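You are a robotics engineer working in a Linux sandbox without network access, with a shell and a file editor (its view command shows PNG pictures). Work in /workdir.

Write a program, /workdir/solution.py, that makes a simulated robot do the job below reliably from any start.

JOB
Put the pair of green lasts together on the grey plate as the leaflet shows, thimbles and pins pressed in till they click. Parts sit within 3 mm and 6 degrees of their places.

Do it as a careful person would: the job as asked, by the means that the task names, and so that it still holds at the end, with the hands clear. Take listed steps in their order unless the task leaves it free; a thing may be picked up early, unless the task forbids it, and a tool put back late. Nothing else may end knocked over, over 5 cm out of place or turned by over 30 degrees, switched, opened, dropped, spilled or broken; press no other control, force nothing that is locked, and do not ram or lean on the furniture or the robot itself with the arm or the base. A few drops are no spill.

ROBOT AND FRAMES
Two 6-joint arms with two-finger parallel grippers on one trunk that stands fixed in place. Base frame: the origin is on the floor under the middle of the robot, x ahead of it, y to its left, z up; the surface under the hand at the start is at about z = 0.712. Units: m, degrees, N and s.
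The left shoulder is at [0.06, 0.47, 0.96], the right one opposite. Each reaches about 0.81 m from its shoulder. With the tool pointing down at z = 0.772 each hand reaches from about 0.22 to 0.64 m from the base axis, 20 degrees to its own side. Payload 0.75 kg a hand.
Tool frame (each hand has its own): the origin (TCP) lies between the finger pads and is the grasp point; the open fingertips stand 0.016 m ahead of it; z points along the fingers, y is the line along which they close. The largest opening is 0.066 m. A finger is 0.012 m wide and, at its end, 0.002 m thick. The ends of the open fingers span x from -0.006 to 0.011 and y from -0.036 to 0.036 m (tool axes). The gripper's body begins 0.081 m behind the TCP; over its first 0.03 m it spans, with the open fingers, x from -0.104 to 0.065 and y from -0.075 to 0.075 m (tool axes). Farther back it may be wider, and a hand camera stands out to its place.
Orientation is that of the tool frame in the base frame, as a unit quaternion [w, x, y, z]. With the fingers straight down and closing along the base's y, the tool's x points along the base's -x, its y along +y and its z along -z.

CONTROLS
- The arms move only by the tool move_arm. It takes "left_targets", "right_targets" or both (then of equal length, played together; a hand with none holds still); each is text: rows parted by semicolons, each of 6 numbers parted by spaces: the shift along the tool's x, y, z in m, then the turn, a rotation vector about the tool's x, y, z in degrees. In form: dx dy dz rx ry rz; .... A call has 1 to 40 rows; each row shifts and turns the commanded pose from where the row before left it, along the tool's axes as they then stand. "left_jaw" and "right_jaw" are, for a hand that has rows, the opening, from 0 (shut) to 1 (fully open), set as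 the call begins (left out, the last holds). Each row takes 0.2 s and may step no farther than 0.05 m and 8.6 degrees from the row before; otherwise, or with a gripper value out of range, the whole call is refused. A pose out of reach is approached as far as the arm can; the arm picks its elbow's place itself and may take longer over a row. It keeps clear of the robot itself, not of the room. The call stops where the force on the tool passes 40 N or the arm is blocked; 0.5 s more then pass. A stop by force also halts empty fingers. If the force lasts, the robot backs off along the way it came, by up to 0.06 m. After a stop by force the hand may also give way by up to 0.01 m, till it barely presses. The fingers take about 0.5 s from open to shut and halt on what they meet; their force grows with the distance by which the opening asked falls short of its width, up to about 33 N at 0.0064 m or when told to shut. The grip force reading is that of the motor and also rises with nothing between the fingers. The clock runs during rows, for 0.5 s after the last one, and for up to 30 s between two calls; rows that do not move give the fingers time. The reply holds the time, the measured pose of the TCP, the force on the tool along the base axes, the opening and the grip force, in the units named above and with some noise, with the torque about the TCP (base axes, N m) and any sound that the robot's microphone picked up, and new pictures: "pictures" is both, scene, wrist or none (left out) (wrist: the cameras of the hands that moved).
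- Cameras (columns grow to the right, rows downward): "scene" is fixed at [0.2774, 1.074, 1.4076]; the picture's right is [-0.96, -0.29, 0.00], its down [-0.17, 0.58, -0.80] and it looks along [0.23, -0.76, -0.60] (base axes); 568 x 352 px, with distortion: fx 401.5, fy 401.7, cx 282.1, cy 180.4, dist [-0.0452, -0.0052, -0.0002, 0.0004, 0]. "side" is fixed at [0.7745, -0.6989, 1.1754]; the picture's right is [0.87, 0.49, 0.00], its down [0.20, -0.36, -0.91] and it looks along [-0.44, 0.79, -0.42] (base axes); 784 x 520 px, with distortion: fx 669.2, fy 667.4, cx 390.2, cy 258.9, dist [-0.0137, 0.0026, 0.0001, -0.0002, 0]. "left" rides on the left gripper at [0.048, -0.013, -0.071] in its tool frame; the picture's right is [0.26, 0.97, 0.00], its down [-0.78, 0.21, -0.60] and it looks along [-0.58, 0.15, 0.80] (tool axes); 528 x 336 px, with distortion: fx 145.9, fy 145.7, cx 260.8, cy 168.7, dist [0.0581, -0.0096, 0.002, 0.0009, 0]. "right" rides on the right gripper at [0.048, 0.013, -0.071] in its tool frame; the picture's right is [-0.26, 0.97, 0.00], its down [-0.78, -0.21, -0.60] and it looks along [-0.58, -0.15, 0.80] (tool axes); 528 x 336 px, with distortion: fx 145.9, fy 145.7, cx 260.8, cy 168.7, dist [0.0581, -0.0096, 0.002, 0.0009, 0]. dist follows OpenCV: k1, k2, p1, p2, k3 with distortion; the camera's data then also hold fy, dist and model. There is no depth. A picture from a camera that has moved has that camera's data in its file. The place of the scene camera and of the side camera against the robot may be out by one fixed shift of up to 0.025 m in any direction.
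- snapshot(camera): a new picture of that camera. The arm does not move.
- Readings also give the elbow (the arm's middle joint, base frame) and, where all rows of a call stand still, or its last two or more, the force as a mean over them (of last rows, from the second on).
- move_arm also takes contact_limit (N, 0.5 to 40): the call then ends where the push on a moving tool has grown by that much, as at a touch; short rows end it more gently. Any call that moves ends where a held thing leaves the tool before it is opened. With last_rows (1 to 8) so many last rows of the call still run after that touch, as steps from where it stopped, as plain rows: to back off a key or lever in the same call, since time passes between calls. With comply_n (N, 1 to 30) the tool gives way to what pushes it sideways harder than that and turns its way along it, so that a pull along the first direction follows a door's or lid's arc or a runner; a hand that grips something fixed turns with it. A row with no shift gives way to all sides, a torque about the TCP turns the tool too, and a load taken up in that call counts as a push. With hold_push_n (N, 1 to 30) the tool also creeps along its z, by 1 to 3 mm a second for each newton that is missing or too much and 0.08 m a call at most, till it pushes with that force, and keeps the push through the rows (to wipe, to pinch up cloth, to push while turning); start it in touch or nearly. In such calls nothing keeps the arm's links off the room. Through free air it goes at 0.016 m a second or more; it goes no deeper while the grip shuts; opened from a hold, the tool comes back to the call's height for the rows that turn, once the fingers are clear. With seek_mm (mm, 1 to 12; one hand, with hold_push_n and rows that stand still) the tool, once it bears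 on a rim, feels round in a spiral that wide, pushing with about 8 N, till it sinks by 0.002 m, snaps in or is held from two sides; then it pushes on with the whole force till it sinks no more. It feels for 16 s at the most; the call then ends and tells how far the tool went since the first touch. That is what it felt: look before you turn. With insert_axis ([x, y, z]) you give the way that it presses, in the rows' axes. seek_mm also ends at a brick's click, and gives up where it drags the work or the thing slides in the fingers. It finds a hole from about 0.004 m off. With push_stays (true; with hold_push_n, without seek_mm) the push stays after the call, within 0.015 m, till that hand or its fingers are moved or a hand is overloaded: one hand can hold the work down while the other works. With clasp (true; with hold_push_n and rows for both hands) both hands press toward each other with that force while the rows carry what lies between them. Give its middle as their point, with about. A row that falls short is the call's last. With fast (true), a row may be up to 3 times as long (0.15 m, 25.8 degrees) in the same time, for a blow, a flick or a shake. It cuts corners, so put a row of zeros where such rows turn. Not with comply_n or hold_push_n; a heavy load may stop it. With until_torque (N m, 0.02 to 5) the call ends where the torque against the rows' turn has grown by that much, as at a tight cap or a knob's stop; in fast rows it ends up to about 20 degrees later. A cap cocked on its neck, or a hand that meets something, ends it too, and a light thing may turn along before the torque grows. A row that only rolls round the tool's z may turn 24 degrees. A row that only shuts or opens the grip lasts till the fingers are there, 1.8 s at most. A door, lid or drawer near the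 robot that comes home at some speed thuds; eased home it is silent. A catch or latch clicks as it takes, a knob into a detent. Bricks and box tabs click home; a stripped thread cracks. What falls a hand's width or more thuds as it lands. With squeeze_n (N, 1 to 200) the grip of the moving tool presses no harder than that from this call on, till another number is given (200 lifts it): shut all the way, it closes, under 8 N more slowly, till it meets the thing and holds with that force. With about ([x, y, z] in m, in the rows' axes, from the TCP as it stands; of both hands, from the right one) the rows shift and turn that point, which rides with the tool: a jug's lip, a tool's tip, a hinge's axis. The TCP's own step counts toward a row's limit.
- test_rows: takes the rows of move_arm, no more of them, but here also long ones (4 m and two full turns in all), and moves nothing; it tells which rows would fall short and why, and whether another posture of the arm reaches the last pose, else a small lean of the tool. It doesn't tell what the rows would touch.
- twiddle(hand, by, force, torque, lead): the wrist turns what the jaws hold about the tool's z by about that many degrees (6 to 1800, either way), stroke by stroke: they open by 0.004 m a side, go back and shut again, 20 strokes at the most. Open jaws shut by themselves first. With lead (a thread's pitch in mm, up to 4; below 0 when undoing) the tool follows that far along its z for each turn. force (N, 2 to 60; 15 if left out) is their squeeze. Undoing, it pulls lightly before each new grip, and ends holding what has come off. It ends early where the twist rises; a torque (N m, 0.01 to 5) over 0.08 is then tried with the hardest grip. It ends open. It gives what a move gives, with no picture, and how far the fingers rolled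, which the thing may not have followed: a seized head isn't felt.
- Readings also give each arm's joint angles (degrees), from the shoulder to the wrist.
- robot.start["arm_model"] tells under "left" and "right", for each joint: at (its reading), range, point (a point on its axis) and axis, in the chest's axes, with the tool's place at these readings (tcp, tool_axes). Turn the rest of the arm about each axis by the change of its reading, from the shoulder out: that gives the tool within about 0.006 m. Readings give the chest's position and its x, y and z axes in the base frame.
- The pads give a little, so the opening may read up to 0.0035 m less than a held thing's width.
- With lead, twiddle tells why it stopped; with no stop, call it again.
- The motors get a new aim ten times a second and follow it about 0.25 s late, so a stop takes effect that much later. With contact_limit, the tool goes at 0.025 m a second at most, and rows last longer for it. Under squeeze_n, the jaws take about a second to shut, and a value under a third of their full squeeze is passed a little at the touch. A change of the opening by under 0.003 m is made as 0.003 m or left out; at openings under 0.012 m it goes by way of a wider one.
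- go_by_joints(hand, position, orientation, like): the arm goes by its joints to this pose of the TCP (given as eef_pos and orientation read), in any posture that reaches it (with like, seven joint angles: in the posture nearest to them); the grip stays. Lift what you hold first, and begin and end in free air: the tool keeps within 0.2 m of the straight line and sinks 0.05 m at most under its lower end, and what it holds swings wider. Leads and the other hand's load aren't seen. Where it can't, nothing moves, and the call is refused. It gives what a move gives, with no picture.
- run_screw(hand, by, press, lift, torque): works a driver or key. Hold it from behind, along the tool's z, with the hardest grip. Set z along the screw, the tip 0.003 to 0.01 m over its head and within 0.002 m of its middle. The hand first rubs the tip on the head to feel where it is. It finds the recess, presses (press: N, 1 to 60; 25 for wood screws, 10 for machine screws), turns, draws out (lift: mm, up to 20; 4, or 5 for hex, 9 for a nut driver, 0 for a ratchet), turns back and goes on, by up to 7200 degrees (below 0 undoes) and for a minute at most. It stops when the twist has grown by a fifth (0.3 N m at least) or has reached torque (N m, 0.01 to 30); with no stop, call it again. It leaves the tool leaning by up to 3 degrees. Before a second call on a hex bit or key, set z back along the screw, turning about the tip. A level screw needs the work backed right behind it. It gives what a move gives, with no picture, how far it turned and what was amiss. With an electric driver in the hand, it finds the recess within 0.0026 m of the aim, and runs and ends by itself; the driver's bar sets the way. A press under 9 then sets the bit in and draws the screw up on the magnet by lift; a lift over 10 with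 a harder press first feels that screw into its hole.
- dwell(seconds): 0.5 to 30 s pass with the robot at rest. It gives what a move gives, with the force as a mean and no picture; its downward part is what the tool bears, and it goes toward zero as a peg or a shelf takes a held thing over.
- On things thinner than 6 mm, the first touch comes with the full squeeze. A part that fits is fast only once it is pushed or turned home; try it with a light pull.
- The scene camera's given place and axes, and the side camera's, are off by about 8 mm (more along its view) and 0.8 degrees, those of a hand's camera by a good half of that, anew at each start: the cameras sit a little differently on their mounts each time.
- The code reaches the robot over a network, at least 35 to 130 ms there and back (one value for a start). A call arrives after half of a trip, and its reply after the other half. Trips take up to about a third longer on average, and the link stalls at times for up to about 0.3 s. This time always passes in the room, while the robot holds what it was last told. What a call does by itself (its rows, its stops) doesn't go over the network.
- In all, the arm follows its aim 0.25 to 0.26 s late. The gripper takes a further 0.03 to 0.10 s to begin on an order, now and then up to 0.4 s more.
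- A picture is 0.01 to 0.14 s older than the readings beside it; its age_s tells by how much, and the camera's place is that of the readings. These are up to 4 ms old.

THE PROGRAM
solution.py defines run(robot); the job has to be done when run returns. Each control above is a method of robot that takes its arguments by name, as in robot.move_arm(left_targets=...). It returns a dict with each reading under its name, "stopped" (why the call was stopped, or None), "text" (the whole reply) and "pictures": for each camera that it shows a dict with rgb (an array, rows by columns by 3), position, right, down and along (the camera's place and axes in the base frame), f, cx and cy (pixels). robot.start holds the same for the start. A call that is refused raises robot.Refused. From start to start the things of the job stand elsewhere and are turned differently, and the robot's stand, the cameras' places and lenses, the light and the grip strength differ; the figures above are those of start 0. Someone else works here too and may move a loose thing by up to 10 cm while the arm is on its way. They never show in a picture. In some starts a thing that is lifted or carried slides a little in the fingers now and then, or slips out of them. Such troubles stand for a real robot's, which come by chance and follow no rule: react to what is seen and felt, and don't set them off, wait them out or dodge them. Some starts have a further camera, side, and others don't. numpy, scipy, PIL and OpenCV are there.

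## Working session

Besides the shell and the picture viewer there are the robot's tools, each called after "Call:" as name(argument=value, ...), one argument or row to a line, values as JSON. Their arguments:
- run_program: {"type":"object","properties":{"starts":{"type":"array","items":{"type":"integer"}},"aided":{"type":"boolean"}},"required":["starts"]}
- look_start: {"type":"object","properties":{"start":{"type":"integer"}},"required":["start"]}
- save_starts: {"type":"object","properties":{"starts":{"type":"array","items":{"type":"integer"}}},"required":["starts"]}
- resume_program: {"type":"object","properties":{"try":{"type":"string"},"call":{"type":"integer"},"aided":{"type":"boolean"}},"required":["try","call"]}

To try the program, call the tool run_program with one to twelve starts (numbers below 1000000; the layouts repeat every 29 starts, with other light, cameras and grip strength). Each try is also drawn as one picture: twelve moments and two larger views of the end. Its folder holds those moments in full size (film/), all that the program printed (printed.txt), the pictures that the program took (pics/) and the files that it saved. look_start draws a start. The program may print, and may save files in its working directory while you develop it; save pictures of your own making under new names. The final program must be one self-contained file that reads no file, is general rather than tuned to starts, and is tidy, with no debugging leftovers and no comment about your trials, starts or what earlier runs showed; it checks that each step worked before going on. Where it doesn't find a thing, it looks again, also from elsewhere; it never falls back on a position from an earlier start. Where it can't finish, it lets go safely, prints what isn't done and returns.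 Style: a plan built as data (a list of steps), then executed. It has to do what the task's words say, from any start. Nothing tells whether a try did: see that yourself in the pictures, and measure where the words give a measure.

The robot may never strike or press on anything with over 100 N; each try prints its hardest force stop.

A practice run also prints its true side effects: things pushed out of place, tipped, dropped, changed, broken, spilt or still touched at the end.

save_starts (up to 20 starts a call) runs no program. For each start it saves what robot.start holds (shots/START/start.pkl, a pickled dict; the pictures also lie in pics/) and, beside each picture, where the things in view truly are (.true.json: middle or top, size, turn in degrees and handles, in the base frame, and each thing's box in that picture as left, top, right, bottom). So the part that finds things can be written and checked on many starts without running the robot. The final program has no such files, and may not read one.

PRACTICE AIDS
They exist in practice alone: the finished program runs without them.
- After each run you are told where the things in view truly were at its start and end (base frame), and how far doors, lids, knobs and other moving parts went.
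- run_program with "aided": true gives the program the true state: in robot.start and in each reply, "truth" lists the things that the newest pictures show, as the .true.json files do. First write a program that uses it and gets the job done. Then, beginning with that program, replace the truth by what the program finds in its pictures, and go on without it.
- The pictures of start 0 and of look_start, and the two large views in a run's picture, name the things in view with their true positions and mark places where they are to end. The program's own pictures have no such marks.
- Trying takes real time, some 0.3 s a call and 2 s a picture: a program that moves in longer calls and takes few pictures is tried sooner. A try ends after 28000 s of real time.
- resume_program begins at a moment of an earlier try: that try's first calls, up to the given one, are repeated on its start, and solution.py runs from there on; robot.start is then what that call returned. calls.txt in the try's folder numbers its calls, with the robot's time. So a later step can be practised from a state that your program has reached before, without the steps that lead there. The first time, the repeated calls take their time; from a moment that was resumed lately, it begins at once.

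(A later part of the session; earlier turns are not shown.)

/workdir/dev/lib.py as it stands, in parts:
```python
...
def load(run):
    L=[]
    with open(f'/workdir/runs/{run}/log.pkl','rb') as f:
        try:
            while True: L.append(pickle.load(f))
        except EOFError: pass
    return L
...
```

```bash
cd /workdir && cat src/50_things.py src/60_bench.py
```

```text
# ---------------------------------------------------------------- the things of the job

DOWN = about("y", 180)


def at(x=0.0, y=0.0, z=0.0, yaw=0.0):
    """A level pose given in mm."""
    return flat(x * MM, y * MM, yaw, z * MM)


def lying(height, tilt):
    return pose((0, 0, height * MM), about("y", tilt))


class Kind:
    """A shape: how it rests on the bench, in how many turns about its z it looks the same, and in how many nearly so."""

    def __init__(self, mesh, rest=at(), turns=1, flips=2, grey=False):
        self.mesh, self.rest, self.flips, self.grey = mesh, rest, flips, grey
        self.middle = (mesh.points.min(0) + mesh.points.max(0)) / 2
        self.radius = np.linalg.norm(mesh.points - self.middle, axis=1).max()
        self.spins = [at(yaw=360 * k / turns) for k in range(turns)]

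    def lookalikes(self, frame):
        """The poses of a resting thing that are easily taken for the given one."""
        middle = pose(carry(frame, self.middle))
        return [middle @ at(yaw=360 * k / self.flips) @ inverse(middle) @ frame for k in range(self.flips)]


PLATE = Kind(plate_mesh(border=False))
HEEL = Kind(heel_mesh(), flips=4, grey=True)
BODY = {"left": Kind(body_mesh()), "right": Kind(body_mesh().mirrored())}
BLOCK = {"left": Kind(block_mesh()), "right": Kind(block_mesh().mirrored())}
THIMBLE = Kind(thimble_mesh(), lying(6.7, 85.3), 36, grey=True)
PIN = Kind(pin_mesh(), at(z=47.5), 24, 1)
TIE = Kind(tie_mesh(), at(z=26), 2, 1)
RACK = Kind(rack_mesh(), turns=2, flips=1)
REST = Kind(box(55, 13, 22, "brass").plain(), turns=2, flips=1)


class Thing:
    """A thing on the bench or in a hand; while held, its pose counts in the tool's frame."""

    def __init__(self, belief, name, kind):
        self.name, self.kind = name, kind
        self.pose = Estimate(belief, np.eye(4), spread(1, 1))
        self.known, self.checked, self.seated, self.holder = False, False, False, None

    @property
    def frame(self):
        return self.holder.tool @ self.pose.value if self.holder else self.pose.value

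    @property
    def middle(self):
        return carry(self.frame, self.kind.middle)

    @property
    def points(self):
        return carry(self.frame, self.kind.mesh.points)

    def put(self, frame, doubt):
        self.pose.reset(frame, doubt)
        self.known, self.holder = True, None

    def attach(self, arm):
        back = np.kron(np.eye(2), arm.tool[:3, :3].T)
        terms = [(self.pose, back)] + [(estimate, -back @ effect) for estimate, effect in arm.effects(self.frame[:3, 3])]
        self.pose.recast(inverse(arm.tool) @ self.frame, terms)
        self.holder, arm.held, self.seated = arm, self, False

    def detach(self):
        arm = self.holder
        self.pose.recast(self.frame, [(self.pose, np.kron(np.eye(2), arm.tool[:3, :3]))] + arm.effects(self.frame[:3, 3]))
        self.holder = arm.held = None


def loose_doubt(mm, degrees):
    """The doubt of a thing that may have slid and turned on what it stands on."""
    return spread([mm, mm, 0.1], [0.1, 0.1, degrees])


# ---------------------------------------------------------------- free space

STAND_FRONT, STAND_TOP = 0.175, 0.833
CLUTTER_HEIGHT = 0.07


class Terrain:
    """The heights of everything on the bench, widened by various margins.

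    Beyond the things that were seen, clutter is feared; it counts in the two widest maps only.
    """

    LOW, CELL, SHAPE = np.array([0.0, -0.9]), 2 * MM, (450, 900)

    def __init__(self, things, cleared):
        heights = np.full(self.SHAPE, TABLE, np.float32)
        heights[:int(STAND_FRONT / self.CELL) + 1] = STAND_TOP
        for thing in things:
            faces = thing.points[thing.kind.mesh.faces[thing.kind.mesh.solid]]
            tops, layer = faces[..., 2].max(1), np.zeros_like(heights)
            for k in np.argsort(tops):
                cv2.fillConvexPoly(layer, self.cells(faces[k])[:, ::-1].copy(), float(tops[k]))
            heights = np.maximum(heights, layer)
        clutter = TABLE + np.clip(1.5 * (self.outside(np.r_[cleared, cleared * [0, 1, 1]]) - 0.025), 0, CLUTTER_HEIGHT)
        feared = np.maximum(heights, clutter)
        self.near, self.close, self.wide, self.far = (cv2.dilate(layer, cv2.getStructuringElement(cv2.MORPH_ELLIPSE, (n, n)))
                                                      for layer, n in ((heights, 3), (heights, 5), (feared, 11), (feared, 25)))

    def outside(self, points):
        """How far each cell lies outside the hull of some points."""
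        cells = np.ones(self.SHAPE, np.uint8)
        if len(points):
            cv2.fillConvexPoly(cells, cv2.convexHull(self.cells(points)[:, ::-1].copy()), 0)
        return np.minimum(cv2.distanceTransform(cells, cv2.DIST_L2, 3), 500) * self.CELL

    def cells(self, points):
        return np.clip(((points[..., :2] - self.LOW) / self.CELL).round(), 0, np.array(self.SHAPE) - 1).astype(np.int32)

    def height(self, points):
        return self.near[tuple(self.cells(points).T)]

    def gaps(self, points, heights):
        """How far each point is above one of the height maps."""
        return points[:, 2] - heights[tuple(self.cells(points).T)]

    def climb(self, points):
        """How far a set of points has to rise to travel safely."""
        return max(0.022 - self.gaps(points, self.far).min(), TABLE + CLUTTER_HEIGHT + 0.015 - points[:, 2].min(), 0)


# ---------------------------------------------------------------- travelling and looking

def attitude(toward, lean, yaw):
    """A tool that points down, turned by `yaw`, with its fingers tipped by `lean` toward a heading."""
    return about("z", toward) @ about("y", -lean) @ about("z", yaw - toward) @ DOWN


class Bench:
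    """Both arms and all the things."""

    def __init__(self, robot):
        self.belief = Belief()
        self.arms = {side: Arm(robot, side, self.belief) for side in SIGN}
        kinds = {"plate": PLATE, "rack": RACK, "tie": TIE, "rest": REST}
        for side in SIGN:
            kinds.update({f"{side} body": BODY[side], f"{side} block": BLOCK[side], f"{side} heel plate": HEEL,
                          f"{side} thimble": THIMBLE, f"{side} pin": PIN})
        self.things = {name: Thing(self.belief, name, kind) for name, kind in kinds.items()}
        self.plate, self.cleared, self.duds, self.active = self.things["plate"], np.zeros((0, 3)), [], None

    def standing(self):
        return [thing for thing in self.things.values() if thing.known and not thing.holder]

    def nearest(self, point):
        return self.arms["left" if point[1] > 0 else "right"]

    def clear(self, thing):
        """Notes that the bench is free of clutter as far as a thing that was surely seen."""
        self.cleared, thing.checked = np.r_[self.cleared, thing.points[::5]], True

    def terrain(self, without=None):
        return Terrain([thing for thing in self.standing() if thing is not without], self.cleared)

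    def bulk(self, arm, opening=None):
        """Points of a hand and of what it holds, in the tool's frame."""
        points = hand_points(arm.opening if opening is None else opening)
        return np.r_[points, carry(arm.held.pose.value, arm.held.kind.mesh.points)] if arm.held else points

    def travel(self, arm, tool, opening=None):
        """Goes straight up, across above everything, and straight down to a pose."""
        if self.active not in (None, arm):
            self.park(self.active)
        self.active = arm
        terrain, bulk = self.terrain(), np.r_[self.bulk(arm), self.bulk(arm, opening)]

        def column(foot):
            rise = terrain.climb(carry(foot, bulk))
            path = [joints_for(arm.side, shifted(foot, UP * h), 0) for h in np.linspace(0, rise, int(rise / 0.02) + 2)]
            return [angles for angles in path if angles is not None]

        up, down = [arm.angles] + column(arm.tool)[1:], column(tool)[::-1]
        if not down:
            raise Setback(f"the {arm.side} arm cannot reach a pose")
        across = np.linspace(up[-1], down[0], int(np.abs(down[0] - up[-1])[:3].max() / 3 + np.abs(down[0] - up[-1]).max() / 12) + 3)
        lifts = np.zeros(len(across))
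        for k, angles in enumerate(across[1:-1], 1):
            while lifts[k] < 25 and terrain.climb(carry(chain(arm.side, angles - [0, lifts[k], 0, 0, 0, 0])[0], bulk)) > 2 * MM:
                lifts[k] += 0.5
        across[1:-1, 1] -= np.maximum.reduce([lifts[:-2], lifts[1:-1], lifts[2:]])
        if opening is not None and len(up) > 2:
            arm.follow(up[1:])
            up = up[-1:]
        arm.follow([*up[1:], *across[1:], *down[1:]], opening)

    def park(self, arm):
        self.travel(arm, arm.home)
        arm.go_home()
        self.active = None

    def viewpoint(self, arm, target, distance, yaw=None, lean=0, aside=0):
        """A reachable pose, as near as can be to the one asked, with the target in the camera's free band."""
        toward, terrain, bulk = heading(target - shoulder(arm.side)), self.terrain(), self.bulk(arm)
        yaw = toward if yaw is None else yaw
        for further, more, spin in itertools.product((0, 0.025, 0.05, 0.08), (0, 8, 16, 24, 32, 40, 50, -10, -20),
                                                     (0, 30, -30, 60, -60, 180)):
            rotation = attitude(toward + aside * (more < 20), lean + more, yaw + spin)
            eye = target - (distance + further) * rotation @ about("y", -4)[:, 2]
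            tool = pose(eye - rotation @ arm.mount.value[:3, 3], rotation)
            if joints_for(arm.side, tool, 6) is not None and terrain.gaps(carry(tool, bulk), terrain.wide).min() > 0.015:
                return tool
        return None

    def look_at(self, arm, target, distance, yaw=0, lean=0, aside=0):
        """Looks at a point; the turn of the tool counts from the arm's own direction. Returns a list of views."""
        tool = self.viewpoint(arm, target, distance, heading(target - shoulder(arm.side)) + yaw, lean, aside)
        if tool is None:
            return []
        self.travel(arm, tool, None if arm.held else WIDEST)
        return [self.look(arm)[0]]

    def photograph(self, arm):
        view = arm.picture()
        if arm.opening > 0.06 and np.trace(arm.mount.doubt[:3, :3]) > (0.4 * MM) ** 2:
            self.sight_fingers(view, arm)
        mask_fingers(view, arm.tool, arm.opening)
        return view

    def look(self, arm, first=None):
        """Takes a picture and learns from every known thing in it; returns the view and the fits."""
        view = self.photograph(arm)
        things = [thing for thing in self.things.values() if thing.known and thing.checked and thing.kind is not REST]
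        for thing in things:
            if thing is not self.plate and not thing.holder:
                thing.pose.loosen(loose_doubt(0.25, 0.25 * MM / thing.kind.radius / DEG))
        order = sorted(things, key=lambda thing: (thing is not first, -thing.kind.radius))
        return view, {thing: self.sight(view, arm, thing) for thing in order}

    def sight_fingers(self, view, arm):
        """Learns where the camera sits on the hand from where it sees the fingers."""
        tool = arm.tool
        rates = self.belief.rates([(arm.mount, -lever(tool[:3, 3] - view.camera[:3, 3]) @ np.kron(np.eye(2), tool[:3, :3]))])
        doubt = rates @ self.belief.doubt @ rates.T + spread(0.3, 0.3)
        fit = Fit(view, fingers_mesh(arm.opening), tool, doubt, blurs=(14, 12, 10, 8, 6, 5, 4, 3, 2, 1.4, 1, 0.7))
        if fit.quality > 0.6:
            self.belief.learn(rates, doubt, step_to(tool, fit.frame), fit.doubt)
            view.camera = arm.camera
        return fit

    def screens(self, view, thing, middle):
        """The triangles of other things that may hide a thing."""
        eye, out = view.camera[:3, 3], []
        for other in self.things.values():
            if other.known and other is not thing:
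                rays = np.array([middle, other.middle]) - eye
                reach = np.arcsin(np.minimum([thing.kind.radius, other.kind.radius] / np.linalg.norm(rays, axis=1), 1))
                if angle(*rays) < reach.sum() / DEG:
                    out.append(other.points[other.kind.mesh.triangles])
        return out

    def sight(self, view, arm, thing, hints=()):
        """Fits one thing to a fresh view, and learns from it if the fit is sound."""
        frame, ray = thing.frame, thing.middle - view.camera[:3, 3]
        place, distance = frame[:3, 3], np.linalg.norm(ray)
        if distance > 0.26 + thing.kind.radius * 1.5 or not view.shows(thing.points[::3]).any():
            return None
        terms = [(arm.mount, -lever(place - view.camera[:3, 3]) @ np.kron(np.eye(2), arm.tool[:3, :3]))]
        terms += [(estimate, -effect) for estimate, effect in arm.effects(place)]
        if thing.holder:
            terms += [(thing.pose, np.kron(np.eye(2), thing.holder.tool[:3, :3]))] + thing.holder.effects(place)
        else:
            terms += [(thing.pose, np.eye(6))]
        rates = self.belief.rates(terms)
        blur = 0.002 * distance / thing.kind.radius
        doubt = rates @ self.belief.doubt @ rates.T + spread(1.2 * distance, blur / DEG)
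        doubt[:3, :3] += np.outer(ray, ray) * blur ** 2
        fit = best_fit(view, thing.kind.mesh, frame, doubt, self.screens(view, thing, thing.middle), hints)
        if fit.sound:
            self.belief.learn(rates, doubt, step_to(frame, fit.frame), fit.doubt)
            view.camera = arm.camera
        return fit
```

```bash
cd /workdir && cat src/65_survey.py src/70_plan.py
```

```text
# ---------------------------------------------------------------- surveying the bench

OVERVIEWS = [(0.40, 0.02), (0.33, 0.05), (0.48, 0.05), (0.40, 0.2), (0.36, -0.12)]
# Views of the plate for calibration: distance, turn of the tool, lean, and the lean's direction.
CALIBRATION_VIEWS = [(0.24, 70, 15, 0), (0.2, 0, 32, 50), (0.2, -80, 32, -50), (0.18, -150, 15, 0), (0.17, 150, 35, 0)]
CLOSE_VIEWS = [(50, 25, 50), (-20, 5, 0)]
SWEEPS = {"left": (0.04, 0.115, 0.19, 0.265, 0.33), "right": (0.04, 0.115, 0.19, 0.265, 0.34, 0.41, 0.47)}


def find_plate(bench, arm):
    """Looks for the plate from high up, from one place after another."""
    plate, bordered = bench.plate, plate_mesh(border=True)
    for x, y in [plate.frame[:2, 3]] * plate.known + [(x, y * SIGN[arm.side]) for x, y in OVERVIEWS]:
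        bench.travel(arm, bench.viewpoint(arm, np.array([x, y, TABLE]), 0.33, yaw=0), WIDEST)
        view = bench.photograph(arm)
        guesses = Chart([view], (0.2, -0.35), (0.7, 0.35), 4 * MM).candidates(bordered, PLATE.rest, 3)
        fit = max((best_fit(view, bordered, guess @ at(yaw=yaw), spread([5, 5, 10], 3))
                   for _, guess in guesses for yaw in (0, 90, 180, 270)), key=lambda fit: fit.worth)
        if fit.weakest > 0.5 and fit.worth > 0.6:
            if not plate.known:
                plate.put(flat(*fit.frame[:2, 3], heading(fit.frame[:, 0])), loose_doubt(30, 8))
            if bench.sight(view, arm, plate, [fit.frame]).sound:
                plate.checked = True
                return
    raise Setback("the plate is not in sight")


def sweep(bench, arm):
    """Overlapping pictures of the bench, from the plate outward on the arm's own side."""
    views, sign = [], SIGN[arm.side]
    for offset in SWEEPS[arm.side]:
        tool = bench.viewpoint(arm, bench.plate.frame[:3, 3] + [0, sign * offset, 0], 0.22, -90 * sign)
        if tool is not None:
            bench.travel(arm, tool)
            views.append(bench.look(arm)[0])
    return views


def colourfulness(view, kind, frame):
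    """How far from grey the picture is where a thing would be."""
    points = carry(frame, kind.middle + 0.6 * (kind.mesh.points - kind.middle))
    colours = view.sample(view.rgb, view.pixels(points)[None])[0]
    return np.median(np.ptp(colours, axis=1) / (colours.max(1) + 25))


def appraise(views, kind, guess):
    """How well a thing at about a guessed pose fits the nearest views, and its better pose."""
    middle, marks, doubt, jitter = carry(guess, kind.middle), [], loose_doubt(3, 10), spread(0.8, 0.3)
    views = [view for view in views if view.shows(carry(guess, kind.mesh.points)).mean() > 0.7]
    for view in sorted(views, key=lambda view: np.linalg.norm(view.camera[:3, 3] - middle))[:5 if kind.grey else 3]:
        fit = best_fit(view, kind.mesh, guess, doubt + jitter)
        if fit.count:
            tinge = kind.grey * max(colourfulness(view, kind, fit.frame) - 0.13, 0)
            marks.append(fit.quality - 0.003 * fit.surprise - tinge)
        if fit.sound:
            guess = nudged(guess, doubt @ np.linalg.solve(doubt + jitter, step_to(guess, fit.frame)))
            doubt = loose_doubt(1.5, 4)
    return (sum(marks) + 0.12) / (len(marks) + 0.3), guess


def identify(bench, views, thing, low, high):
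    """Puts a thing where it most likely is within a stretch of the bench, or leaves it unknown."""
    kind, thing.known, thing.checked = thing.kind, False, False
    views = [view.without([other.points for other in bench.standing()]) for view in views]
    terrain, found = bench.terrain(), [(0.55, None)]
    chart = Chart(views, low, high, 1.5 * MM if kind.grey else 3 * MM)
    guesses = [(score, guess) for score, guess in chart.candidates(kind.mesh, kind.rest, 30)
               if terrain.height(carry(guess, kind.middle)) < TABLE + MM
               and all(np.linalg.norm(guess[:2, 3] - dud) > 0.015 for dud in bench.duds)]
    for score, guess in guesses[:14 if kind.grey else 3]:
        found += [(mark + 0.7 * score, frame) for mark, frame in (appraise(views, kind, g) for g in kind.lookalikes(guess))]
    thing.found = sorted(found[1:], key=lambda pair: -pair[0])
    frame = max(found, key=lambda pair: pair[0])[1]
    if frame is not None:
        thing.put(frame, loose_doubt(2, 4))


def find_pin(bench, views, pin):
    """Puts a pin in whichever hole of the rack shows one that is not spoken for."""
    rack, pin.known = bench.things["rack"], False
    holes = [rack.frame @ at(x) @ PIN.rest for x in RACK_HOLES] * rack.known
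    others = [thing.frame[:3, 3] for thing in bench.standing() if thing.kind is PIN]
    found = [appraise(views, PIN, hole) for hole in holes if all(np.linalg.norm(hole[:3, 3] - o) > 0.015 for o in others)]
    mark, frame = max(found + [(0.5, None)], key=lambda pair: pair[0])
    if frame is not None:
        pin.put(frame, spread([1.5, 1.5, 0.3], 1.5))


def seek(bench, views, thing, low, high):
    """Searches a stretch of the bench for a thing, and for what it stands on."""
    if thing.kind is PIN:
        return find_pin(bench, views, thing)
    if thing.kind is TIE:
        bench.things["rest"].known = False
    identify(bench, views, thing, low, high)
    if thing.known and thing.kind is TIE:
        bench.things["rest"].put(thing.frame @ inverse(TIE.rest), loose_doubt(1, 1))


def stretch(bench, side=None):
    """The corners of the part of the bench where the parts lie, or of one side of it."""
    x, y = bench.plate.frame[:2, 3]
    return (x - 0.17, y - 0.53 * (side != "left")), (x + 0.17, y + 0.39 * (side != "right"))


def survey(bench):
    """Calibrates both arms on the plate and finds all parts."""
    views = []
    for arm in bench.arms.values():
        arm.go_home()
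    for arm in bench.arms.values():
        find_plate(bench, arm)
        for view in CALIBRATION_VIEWS:
            bench.look_at(arm, bench.plate.middle, *view)
        views += sweep(bench, arm)
    bench.plate.pose.observe(bench.plate.frame, spread(0.02, 0.01))
    bench.clear(bench.plate)
    for thing in sorted(bench.things.values(), key=lambda thing: (thing.kind.grey, -thing.kind.radius)):
        if thing.kind not in (PLATE, REST):
            handed = thing.kind in (*BODY.values(), *BLOCK.values())
            seek(bench, views, thing, *stretch(bench, thing.name.split()[0] if handed else None))
            if thing.known and not thing.kind.grey:
                bench.clear(thing)
    for kind in (HEEL, THIMBLE, PIN):
        left, right = (thing for thing in bench.things.values() if thing.kind is kind)
        if left.known and right.known and left.middle[1] < right.middle[1]:
            left.pose, right.pose = right.pose, left.pose


def inspect(bench, thing):
    """Looks at a resting thing closely from two sides, and tells whether it is there."""
    arm, kind, thing.checked = bench.nearest(thing.middle), thing.kind, False
    views = [view for way in CLOSE_VIEWS for view in bench.look_at(arm, thing.middle, 0.11 + kind.radius, *way)]
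    screens = [other.points for other in bench.standing() if other.kind in (*BODY.values(), TIE) and other is not thing]
    views = [view.without(screens) for view in views]
    thing.found = [appraise(views, kind, frame) for frame in kind.lookalikes(thing.frame)]
    mark, frame = max(thing.found, key=lambda pair: pair[0])
    thing.known = mark > 0.55
    if thing.known:
        thing.put(frame, loose_doubt(2, 3))
        bench.clear(thing)
    return thing.known


def locate(bench, thing):
    """Makes sure where a loose thing is; if it is not where it was, searches around there and then everywhere."""
    was = thing.middle if thing.known else None
    if thing.known and inspect(bench, thing):
        return
    bench.duds = []
    for nearby in (True, False)[was is None:]:
        if nearby:
            arm, spot = bench.nearest(was), np.r_[was[:2], TABLE]
            views = [view for dy in (-0.07, 0, 0.07) for view in bench.look_at(arm, spot + [0, dy, 0], 0.2, 90 * np.sign(dy))]
            corners = was[:2] - 0.14, was[:2] + 0.14
        else:
            views, corners = [view for arm in bench.arms.values() for view in sweep(bench, arm)], stretch(bench)
        if thing.kind is PIN:
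            seek(bench, views, bench.things["rack"], *corners)
        for _ in range(2 if nearby else 5):
            seek(bench, views, thing, *corners)
            if not thing.known:
                break
            bench.duds.append(thing.frame[:2, 3])
            if inspect(bench, thing):
                return
    raise Setback(f"the {thing.name} is not in sight")


# ---------------------------------------------------------------- seats and grasps

class Seat:
    """Where a part belongs, and how it goes in; all heights count from its final place, in mm.

    It first meets its seat with the point `tip` at the height `entry`, and is let go at the height `release`.
    Till it is near its entry it keeps `aside` of its place.
    """

    def __init__(self, bases, local, tip=(0, 0, 0), entry=0.0, release=0.0, aside=(0, 0, 0)):
        self.bases, self.local, self.tip, self.aside = bases, local, np.array(tip) * MM, np.array(aside) * MM
        self.entry, self.release = entry * MM, release * MM

    def frame(self, bench):
        frames = [bench.things[name].frame for name in self.bases] or [np.eye(4)]
        if len(frames) == 2:
            left, right = (frame[:3, 3] for frame in frames)
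            frames = [pose((left + right) / 2, about("z", heading(left - right)))]
        return frames[0] @ self.local

    def error(self, bench, thing):
        """The step from a thing to the nearest of the poses in which it sits."""
        steps = [step_to(thing.frame, self.frame(bench) @ spin) for spin in thing.kind.spins]
        step = min(steps, key=lambda step: np.linalg.norm(step[3:]))
        return step * [1, 1, 1, 1, 1, len(steps) <= 2]


SEATS = {"tie": Seat(["left thimble", "right thimble"], at(z=16), (0, 0, -22), entry=22)}
for hand, sense in SIGN.items():
    SEATS.update({
        f"{hand} heel plate": Seat(["plate"], at(-50.6, 43.3 * sense, PLATE_TOP - 2), entry=2),
        f"{hand} body": Seat(["plate"], at(0, 42 * sense, PLATE_TOP), (-25, 0, 0), entry=11),
        f"{hand} thimble": Seat([f"{hand} body"], at(BORE[0], BORE[1] * sense, CROWN - 13), (0, 0, -16), entry=29, release=20.5),
        f"{hand} block": Seat([f"{hand} body"], at(0.2, 0, STEP), (DOWEL[0], DOWEL[1] * sense, 0), entry=6.5, aside=(4, 0, 0)),
        f"{hand} pin": Seat([f"{hand} block"], at(PIN_HOLE[0], PIN_HOLE[1] * sense, CROWN - STEP), (0, 0, -44), entry=44, release=20)})


class Grasp:
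    """A way to hold a part: where the fingertips are on it, how wide it is there, and how the tool stands, in mm and degrees.

    With a positive pitch the camera rises. The part may turn by `play` out of the plane of the jaws.
    """

    def __init__(self, point, width, yaw, pitch, roll=0, cost=0.0, play=0.7, depth=0.0, spare=14):
        rotation = about("z", yaw) @ DOWN @ about("y", pitch) @ about("x", roll)
        self.pad = FINGERTIP - UP * depth * MM
        self.tool = pose(np.array(point) * MM - rotation @ self.pad, rotation)
        self.width, self.cost, self.play = width * MM, cost, play
        self.opening = min(self.width + spare * MM, WIDEST)
        self.hand = hand_points(self.opening)


def grasps(point, width, pitches, rolls, **more):
    """Grasps from both ends at all the leans given, the upright ones preferred."""
    return [Grasp(point, width, yaw, pitch, roll, abs(pitch) / 25 + abs(roll) / 6, **more)
            for yaw in (0, 180) for pitch in pitches for roll in rolls]


LEANS = (0, 10, -10, 20, -20, 30, -30)
GRASPS = {
    HEEL: grasps((-0.5, 0, 5.2), 25.1, LEANS, (0,), play=4)
    + [Grasp((-0.5, y, 5.2 + abs(pitch) / 25), 4.6, yaw, pitch, cost=0.8 + abs(pitch) / 25, play=8)
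       for y in (-10.2, 10.2) for yaw in range(0, 360, 45) for pitch in (0, 15, -15, 30, -30, -42)],
    THIMBLE: [Grasp((0, 0, 0), 11.3, 0, pitch, cost=cost + (depth < 2) * 1.5, depth=depth, spare=11) for depth in (2.2, 0.8)
              for pitch, cost in ((55, 0), (62, 0.4), (70, 1.2), (47, 0.4), (-55, 1.5), (-65, 2), (80, 3), (90, 3), (-80, 3))],
    PIN: [Grasp((0, 0, 7), 12.3, 0, pitch, cost=abs(pitch + 10) / 25 + (pitch > 0), depth=3.5)
          for pitch in (0, -10, -20, -30, -40, -48, -55, 20, 35, 50)],
    TIE: grasps((0, 0, 7), 15.5, LEANS + (40, -40), (0, 6, -6), depth=3.5)}
for hand, sense in SIGN.items():
    GRASPS[BODY[hand]] = grasps((-10, 0.5 * sense, 15), 47, LEANS, (0, 6, -6, 12, -12), play=3, depth=2)
    GRASPS[BLOCK[hand]] = grasps((-8, 0.8 * sense, 5.5), 46, LEANS + (15, -15, 25, -25), (0, 5, -5), play=4, spare=11)


def strain(side, tool, hand, terrain, rise=0.05):
    """How awkward a pose is for an arm; endless if it is out of reach or the hand would touch something."""
    joints = joints_for(side, tool, 4)
    if joints is None or joints_for(side, shifted(tool, UP * rise), 0) is None:
        return np.inf
    points, tips = carry(tool, hand), hand[:, 2] > -0.005
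    if terrain.gaps(points[tips], terrain.near).min() < 0.5 * MM or terrain.gaps(points[~tips], terrain.close).min() < 1.5 * MM:
        return np.inf
    crowding = np.interp(terrain.gaps(points[~tips], terrain.wide).min(), [-0.04, -0.005, 0.012], [5, 1.5, 0])
    limits = np.array([(50 - joints[2]) / 15, (28 - joints[4]) / 12, (abs(joints[5]) - 150) / 20])
    return crowding + np.maximum(limits, 0).sum() + abs(joints[5]) / 600


def best_spin(side, frame, kind, held, hand, terrain, rise=0.05):
    """The least strain in holding a thing at a pose, and the turn about its axis that gives it."""
    return min(((strain(side, frame @ spin @ held, hand, terrain, rise), spin) for spin in kind.spins), key=lambda pair: pair[0])


def ways(bench, thing, frame, terrain, choices, rise=0.05):
    """The strain of each choice of arm and grasp that can hold a thing at a pose."""
    strains = {(side, grasp): best_spin(side, frame, thing.kind, grasp.tool, grasp.hand, terrain, rise)[0] for side, grasp in choices}
    return {choice: value for choice, value in strains.items() if value < np.inf}


def cheapest(starts, ends):
    both = [(starts[choice] + ends[choice] + choice[1].cost, choice) for choice in starts if choice in ends]
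    return min(both, key=lambda pair: pair[0], default=(np.inf, None))


def free_spots(bench, thing, terrain):
    """Poses at which a thing can be set down on the bench between the other things."""
    kind, outside = thing.kind, terrain.outside(bench.cleared)
    (x0, y0), (x1, y1) = stretch(bench)
    for x, y, yaw in itertools.product(np.arange(x0, x1, 0.025), np.arange(y0, y1, 0.025), range(0, 360, 30)):
        frame = flat(x, y, yaw) @ kind.rest
        cells = tuple(terrain.cells(carry(frame, kind.mesh.points[::2])).T)
        if outside[cells].max() == 0 and terrain.wide[cells].max() < TABLE + MM:
            yield frame


def choose(bench, thing, seat):
    """The arm, grasp and seat for a thing's next move: its own seat, or a spot on the way where it can be taken anew."""
    terrain, goal = bench.terrain(without=thing), seat.frame(bench)
    choices = list(itertools.product(SIGN, GRASPS[thing.kind]))
    starts = ways(bench, thing, thing.frame, terrain, choices)
    ends = ways(bench, thing, shifted(goal, UP * seat.release), terrain, choices, seat.entry - seat.release + 0.02)
    cost, choice = cheapest(starts, ends)
    if cost > 4 and thing.kind not in (PIN, TIE):
        halfway = (thing.frame[:2, 3] + 2 * goal[:2, 3]) / 3 - [0.05, 0]
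        spots = sorted(free_spots(bench, thing, terrain), key=lambda spot: np.linalg.norm(spot[:2, 3] - halfway))
        for count, spot in enumerate(spots):
            there, first = cheapest(starts, ways(bench, thing, spot, terrain, starts))
            onward = cheapest(ways(bench, thing, spot, terrain, ends), ends)[0] if first else np.inf
            if 2 + there / 2 + onward < cost:
                cost, choice, seat = 2 + there / 2 + onward, first, Seat([], spot)
            if cost < 3.5 + count / 60:
                break
    if choice is None:
        raise Setback(f"there is no way to move the {thing.name}")
    thing.cost = cost
    return bench.arms[choice[0]], choice[1], seat
```

```bash
cd /workdir && cat dev/lib.py dev/rec.py dev/s1.py dev/build.py tmp/pl.py; ls runs | tail -20; ls start0 start0/pics; cat start0/pics/000_scene.true.json 2>/dev/null | head -60
```

```text
import glob,sys,pickle,os,json,time,copy,itertools
for f in sorted(glob.glob('/workdir/src/[1-9]*.py')): exec(compile(open(f).read(),f,'exec'))
sys.path.insert(0,'/workdir/dev')
import data as D, base as B
from data import sheet, plot
np.set_printoptions(precision=2,suppress=True,linewidth=200)
def draw(view,lines,sc=2,box=None,gamma=1):
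    im=cv2.resize((255*(np.clip(view.rgb,0,255)/255)**gamma).astype(np.uint8),None,fx=sc,fy=sc,interpolation=cv2.INTER_CUBIC)
    for l in lines:
        px=l.line.pixels if hasattr(l,'line') else l.pixels; w=getattr(l,'trust',np.ones(len(px)))
        for u,t in zip(px,w if len(w)==len(px) else np.zeros(len(px))): cv2.circle(im,tuple(((u+.5)*sc-.5).round().astype(int).tolist()),1 if sc>1.5 else 0,(255,0,255) if t>.5 else (0,160,255),-1)
    if box is not None:
        x0,y0,x1,y1=[int(b*sc) for b in box]; im=im[max(y0,0):y1,max(x0,0):x1]
    return im
def gn(V,x,prior,state,idx,sigs,h=1e-5,verbose=True,wt=1.):
    """state(x,v)->(mesh,frame): frame in the world of v['view'].camera"""
    x=np.array(x,float); n=len(x)
    for sig in sigs:
        r0,Jp=prior(x); data=[]
        for v in V:
            mesh,T=state(x,v); view=v['view']; l=Outline(view,mesh,T,v.get('others',())); v['line']=l
            if 'keep' in v:
                m=v['keep'](carry(inverse(T),l.points))
                for a in('edges','share','points','cues','pixels','flow','across','rates'): setattr(l,a,getattr(l,a)[m])
            if len(l.cues)<6: v['rms']=v['w']=0; continue
            pos,st=l.peaks(view,np.ceil(2.5*sig+1)); I=np.array(idx(v)); J=[]
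            for i in I:
                y=x.copy(); y[i]+=h; m2,T2=state(y,v); a,b=m2.points[l.edges[:,0]],m2.points[l.edges[:,1]]
                J.append(((carry(T2,a+(b-a)*l.share)-l.points)*l.rates[:,:3]).sum(1)/h)
            data.append((v,I,np.stack(J,1),pos,st))
        dx=np.zeros(n)
        for it in range(4):
            H=Jp.T@Jp; b=-Jp.T@r0
            for v,I,J,pos,st in data:
                mu,w=match(pos,st,J@dx[I],sig); ww=wt*w/sig**2
                H[np.ix_(I,I)]+=J.T@(J*ww[:,None]); b[I]+=J.T@(ww*mu)
                e=mu-J@dx[I]; v['rms']=np.sqrt(np.sum(w*e**2)/(w.sum()+1e-9)); v['w']=w.mean(); v['line'].trust=w
            dx=np.linalg.solve(H,b)
        x+=dx
    if verbose: print('rms',round(np.mean([v['rms'] for v in V]),3),'w',round(np.mean([v['w'] for v in V]),3),flush=True)
    return x,np.sqrt(np.diag(np.linalg.inv(H)))
def capprior(x0,sg,reg=None):
    if reg is None: return lambda x:((x-x0)/sg,np.diag(1/sg))
    return lambda x:(np.r_[(x-x0)/sg,reg@x],np.r_[np.diag(1/sg),reg])
def things(s):
    T={}
    for f in glob.glob(f'/workdir/shots/{s%29}/pics/*.true.json'):
        for t in json.load(open(f))['things']:
            if 'centre' in t: T[t['name'],tuple(t['centre'])]=t
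    return list(T.values())
def load(run):
    L=[]
    with open(f'/workdir/runs/{run}/log.pkl','rb') as f:
        try:
            while True: L.append(pickle.load(f))
        except EOFError: pass
    return L
class End(BaseException): pass
class Replay:
    class Refused(Exception): pass
    def __init__(s,run): s.L=load(run); s.start=s.L[0][2]; s.n=0; s.truth=s.start.get('truth')
    def __getattr__(s,name):
        if name.startswith('__'): raise AttributeError(name)
        def call(**kw):
            pic=bool(kw.get('pictures'))
            if s.n+1>=len(s.L): raise End()
            if not pic and s.L[s.n+1][1].get('pictures'): return s.L[s.n][2]
            s.n+=1
            while pic and not s.L[s.n][1].get('pictures'):
                s.n+=1
                if s.n>=len(s.L): raise End()
            s.truth=s.L[s.n][2].get('truth') or s.truth
            return s.L[s.n][2]
        return call
import pickle, time, os, traceback
np.set_printoptions(precision=2, suppress=True, linewidth=200)
class Recorder:
    def __init__(s, robot):
        s.robot, s.start, s.Refused, s.log = robot, robot.start, robot.Refused, []
        s.f = open('log.pkl', 'wb'); pickle.dump(('start', {}, robot.start), s.f); s.n = 0; s.truth = robot.start.get('truth')
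    def __getattr__(s, name):
        if name.startswith('__'): raise AttributeError(name)
        def call(**kw):
            r = getattr(s.robot, name)(**kw); s.n += 1
            pickle.dump((name, kw, r), s.f); s.f.flush(); s.truth = r.get('truth') or s.truth
            return r
        return call
def run(robot):
    robot=Recorder(robot); b=Bench(robot)
    for a in b.arms.values(): a.go_home()
    for a in b.arms.values():
        find_plate(b,a); calibrate(b,a); sweep(b,a)
    print(b.plate.frame[:2,3]*1e3,heading(b.plate.frame[:,0]))
import sys,glob
src=''.join(open(f).read() for f in sorted(glob.glob('/workdir/src/[0-9]*.py')))
for f in sys.argv[1:]: src+='\n\n'+open(f).read()
open('/workdir/solution.py','w').write(src)
compile(src,'solution.py','exec'); print(len(src.splitlines()),'lines')
exec(open('/workdir/dev/lib.py').read())
def setup(s):
    b=Bench(Replay('012_start19')); T=things(s); g=lambda n:sorted([t for t in T if t['name']==n],key=lambda t:-t['centre'][1])
    def put(name,t,dyaw=0):
        th=b.things[name]; f=flat(0,0,t['yaw']+dyaw)@th.kind.rest; m=carry(f,th.kind.middle); th.put(shifted(f,np.r_[np.array(t['centre'][:2])-m[:2],0]),spread(1,1)); b.clear(th)
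    put('plate',g('pairing plate')[0],90); put('tie',g('pair tie')[0]); b.things['rest'].put(b.things['tie'].frame@inverse(TIE.rest),spread(1,1))
    P=g('brass pin'); c=np.mean([p['centre'] for p in P],0); put('rack',dict(centre=c,yaw=heading(np.array(P[0]['centre'])-P[1]['centre'])))
    for k,side in enumerate(SIGN):
        put(side+' body',g(side+' last body')[0]); put(side+' block',g(side+' instep block')[0]); put(side+' heel plate',g('heel plate')[k]); put(side+' thimble',g('steel thimble')[k],180*(s//29%2)); put(side+' pin',P[k])
    return b
for s in map(int,sys.argv[1:]):
    try: b=setup(s)
    except Exception as e: print(s,'no data',e); continue
    o=[]; t0=time.time()
    for name in [f'{h} {n}' for n in('heel plate','body','thimble','block','pin') for h in SIGN]+['tie']:
        th=b.things[name]; w=''
        try:
          for leg in range(3):
            arm,g,seat=choose(b,th,SEATS[name]); w+=f'{arm.side[0].upper()}{th.cost:.1f}'; th.put(seat.frame(b),spread(1,1))
            if seat is SEATS[name]: break
            w+='>'
        except Setback:
          ter=b.terrain(without=th); ch=list(itertools.product(SIGN,GRASPS[th.kind])); S=SEATS[name]
          st=ways(b,th,th.frame,ter,ch); en=ways(b,th,shifted(S.frame(b),UP*S.release),ter,ch)
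          w+=f'FAIL(at {th.middle[:2]} yaw {heading(th.frame[:,2 if th.kind is THIMBLE else 0]):.0f} starts {len(st)} ends {len(en)} spots {len(list(free_spots(b,th,ter)))})'; th.put(SEATS[name].frame(b),spread(1,1))
        if 'F' in w or '>' in w or th.cost>2.5: o.append(name[0]+name.split()[-1][:2]+' '+w)
    if o: print(s,f'{time.time()-t0:.0f}s',' '.join(o),flush=True)
007_start11
008_start11
009_start0
009_start11
010_start0
011_start0
011_start19
012_start19
013_start29
013_start31
013_start32
013_start34
013_start36
013_start42
013_start44
013_start47
013_start51
013_start54
013_start55
013_start57
start0:
pics

start0/pics:
000_left.json
000_left.png
000_right.json
000_right.png
000_scene.json
000_scene.png
000_side.json
000_side.png
```

View /workdir/start0/pics/000_side.png

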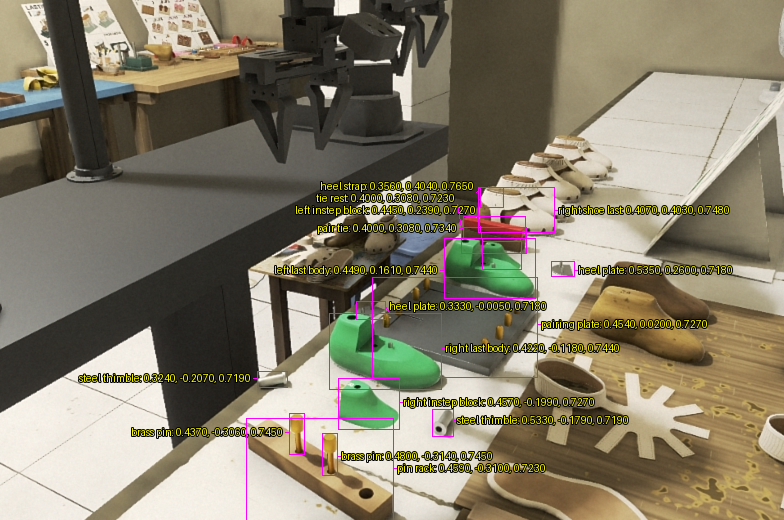

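```bash
cd /workdir && python3 - <<'E'
import json,glob
for f in sorted(glob.glob('shots/0/pics/*.true.json'))[:4]:
    d=json.load(open(f)); print(f,[k for k in d if k!='things'])
    for k in d:
        if k!='things': print(k,d[k])
d=json.load(open('shots/0/pics/000_scene.true.json'))
for t in d['things']:
    if any(w in t['name'] for w in('last body','block','heel plate','thimble','pin','tie','pairing')): print(t)
E
cat runs/013_start29/printed.txt | tail -30; ls runs/013_start29
```

```text
shots/0/pics/000_left.true.json ['time_s']
time_s 0.0
shots/0/pics/000_right.true.json ['time_s']
time_s 0.0
shots/0/pics/000_scene.true.json ['time_s']
time_s 0.0
shots/0/pics/000_side.true.json ['time_s']
time_s 0.0
{'name': 'heel plate', 'centre': [0.535, 0.26, 0.718], 'size': [0.032, 0.04, 0.013], 'yaw': 24.0, 'tilt': 0, 'foot_top_z': [0.712, 0.725], 'box': [266, 186, 278, 197]}
{'name': 'left last body', 'centre': [0.449, 0.161, 0.744], 'size': [0.145, 0.06, 0.063], 'yaw': 1.0, 'tilt': 0, 'foot_top_z': [0.712, 0.775], 'box': [286, 157, 336, 183]}
{'name': 'left instep block', 'centre': [0.445, 0.239, 0.727], 'size': [0.062, 0.047, 0.031], 'yaw': 3.0, 'tilt': 0, 'foot_top_z': [0.712, 0.743], 'box': [296, 183, 319, 198]}
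{'name': 'heel plate', 'centre': [0.333, -0.005, 0.718], 'size': [0.032, 0.04, 0.013], 'yaw': -8.0, 'tilt': 0, 'foot_top_z': [0.712, 0.725], 'box': [352, 147, 364, 155]}
{'name': 'right last body', 'centre': [0.422, -0.118, 0.744], 'size': [0.145, 0.06, 0.063], 'yaw': 1.0, 'tilt': 0, 'foot_top_z': [0.712, 0.775], 'box': [315, 113, 359, 135]}
{'name': 'right instep block', 'centre': [0.457, -0.199, 0.727], 'size': [0.062, 0.047, 0.031], 'yaw': 1.0, 'tilt': 0, 'foot_top_z': [0.712, 0.743], 'box': [324, 109, 342, 120]}
{'name': 'pair tie', 'centre': [0.4, 0.308, 0.734], 'size': [0.108, 0.016, 0.036], 'yaw': -2.0, 'tilt': 0, 'foot_top_z': [0.716, 0.752], 'box': [296, 195, 339, 212]}
{'name': 'steel thimble', 'centre': [0.533, -0.179, 0.719], 'size': [0.016, 0.016, 0.032], 'yaw': 14.0, 'tilt': 86, 'foot_top_z': [0.707, 0.73], 'box': [308, 111, 313, 120]}
{'name': 'brass pin', 'centre': [0.437, -0.306, 0.745], 'size': [0.013, 0.013, 0.059], 'yaw': -101.0, 'tilt': 0, 'foot_top_z': [0.716, 0.775], 'box': [342, 89, 345, 100]}
{'name': 'steel thimble', 'centre': [0.324, -0.207, 0.719], 'size': [0.016, 0.016, 0.032], 'yaw': 143.0, 'tilt': 86, 'foot_top_z': [0.707, 0.73], 'box': [364, 118, 373, 123]}
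{'name': 'brass pin', 'centre': [0.48, -0.314, 0.745], 'size': [0.013, 0.013, 0.059], 'yaw': -101.0, 'tilt': 0, 'foot_top_z': [0.716, 0.775], 'box': [331, 86, 334, 98]}
{'name': 'pairing plate', 'centre': [0.454, 0.02, 0.727], 'size': [0.18, 0.176, 0.03], 'yaw': -90.0, 'tilt': 0, 'foot_top_z': [0.712, 0.742], 'box': [285, 129, 352, 171]}
{'name': 'pin rack', 'centre': [0.459, -0.31, 0.723], 'size': [0.03, 0.17, 0.022], 'yaw': -101.0, 'tilt': 0, 'foot_top_z': [0.712, 0.734], 'box': [315, 92, 360, 110]}
{'name': 'tie rest', 'centre': [0.4, 0.308, 0.723], 'size': [0.11, 0.026, 0.022], 'yaw': -2.0, 'tilt': 0, 'foot_top_z': [0.712, 0.734], 'box': [295, 203, 339, 221]}
[449.95  18.99] -0.049049249620701584
calls.txt
film
film.png
log.pkl
pics
printed.txt
solution.py
```

```bash
cd /workdir && (seq 0 57 | OMP_NUM_THREADS=1 timeout 550 xargs -P2 -n 8 python3 tmp/pl.py) 2>&1 | sort -n
```

```text
0 3s lth R3.7>L0.2
1 no data list index out of range
2 2s rpl R3.6 rbo R3.8 rbl R3.4>L0.9
4 4s lth R4.1>R0.5
5 1s rth R3.2
10 1s rth R3.6
11 5s rth R4.1>R0.2
12 1s rth R2.5 rbl R3.2
14 7s rth R5.1>R0.2
15 2s rth R2.6 rbl R2.8>L0.4
16 2s rth R2.5
17 no data list index out of range
19 2s rpl R3.8>R0.2 lth R3.1 rbl FAIL(at [ 0.21 -0.16] yaw 17 starts 0 ends 102 spots 677)
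20 3s lth R3.9>L0.2
21 1s lth R2.7 rth R3.0
22 3s lth R3.8>R0.3
25 1s rbl R2.6
26 1s lpl L4.4 lbo L3.7 lbl L3.3 tti L3.3
30 no data list index out of range
31 2s rpl R3.7 rbo R3.8 rbl R3.4>L0.9
34 1s rth R2.9
35 1s rth R2.7
39 1s rth R2.9
41 2s rbl R3.2
43 1s lth R2.7
44 2s lth R3.2 rth R3.2 rbl R2.8>L0.4
46 no data list index out of range
47 1s rth R4.0
48 6s rpl R3.8>R0.2 lth R4.3>R0.5 rth R2.5 rbl FAIL(at [ 0.21 -0.16] yaw 17 starts 0 ends 102 spots 678)
51 1s lth R2.8
53 3s lth L3.9>L0.2
54 3s rth R3.8>R0.2 rbl R2.6
55 3s lpl L4.4 lbo L3.7 lth R3.9>R0.3 lbl L3.3 tti L3.3
56 3s rth R3.8>R0.3
57 1s lth R2.6
```

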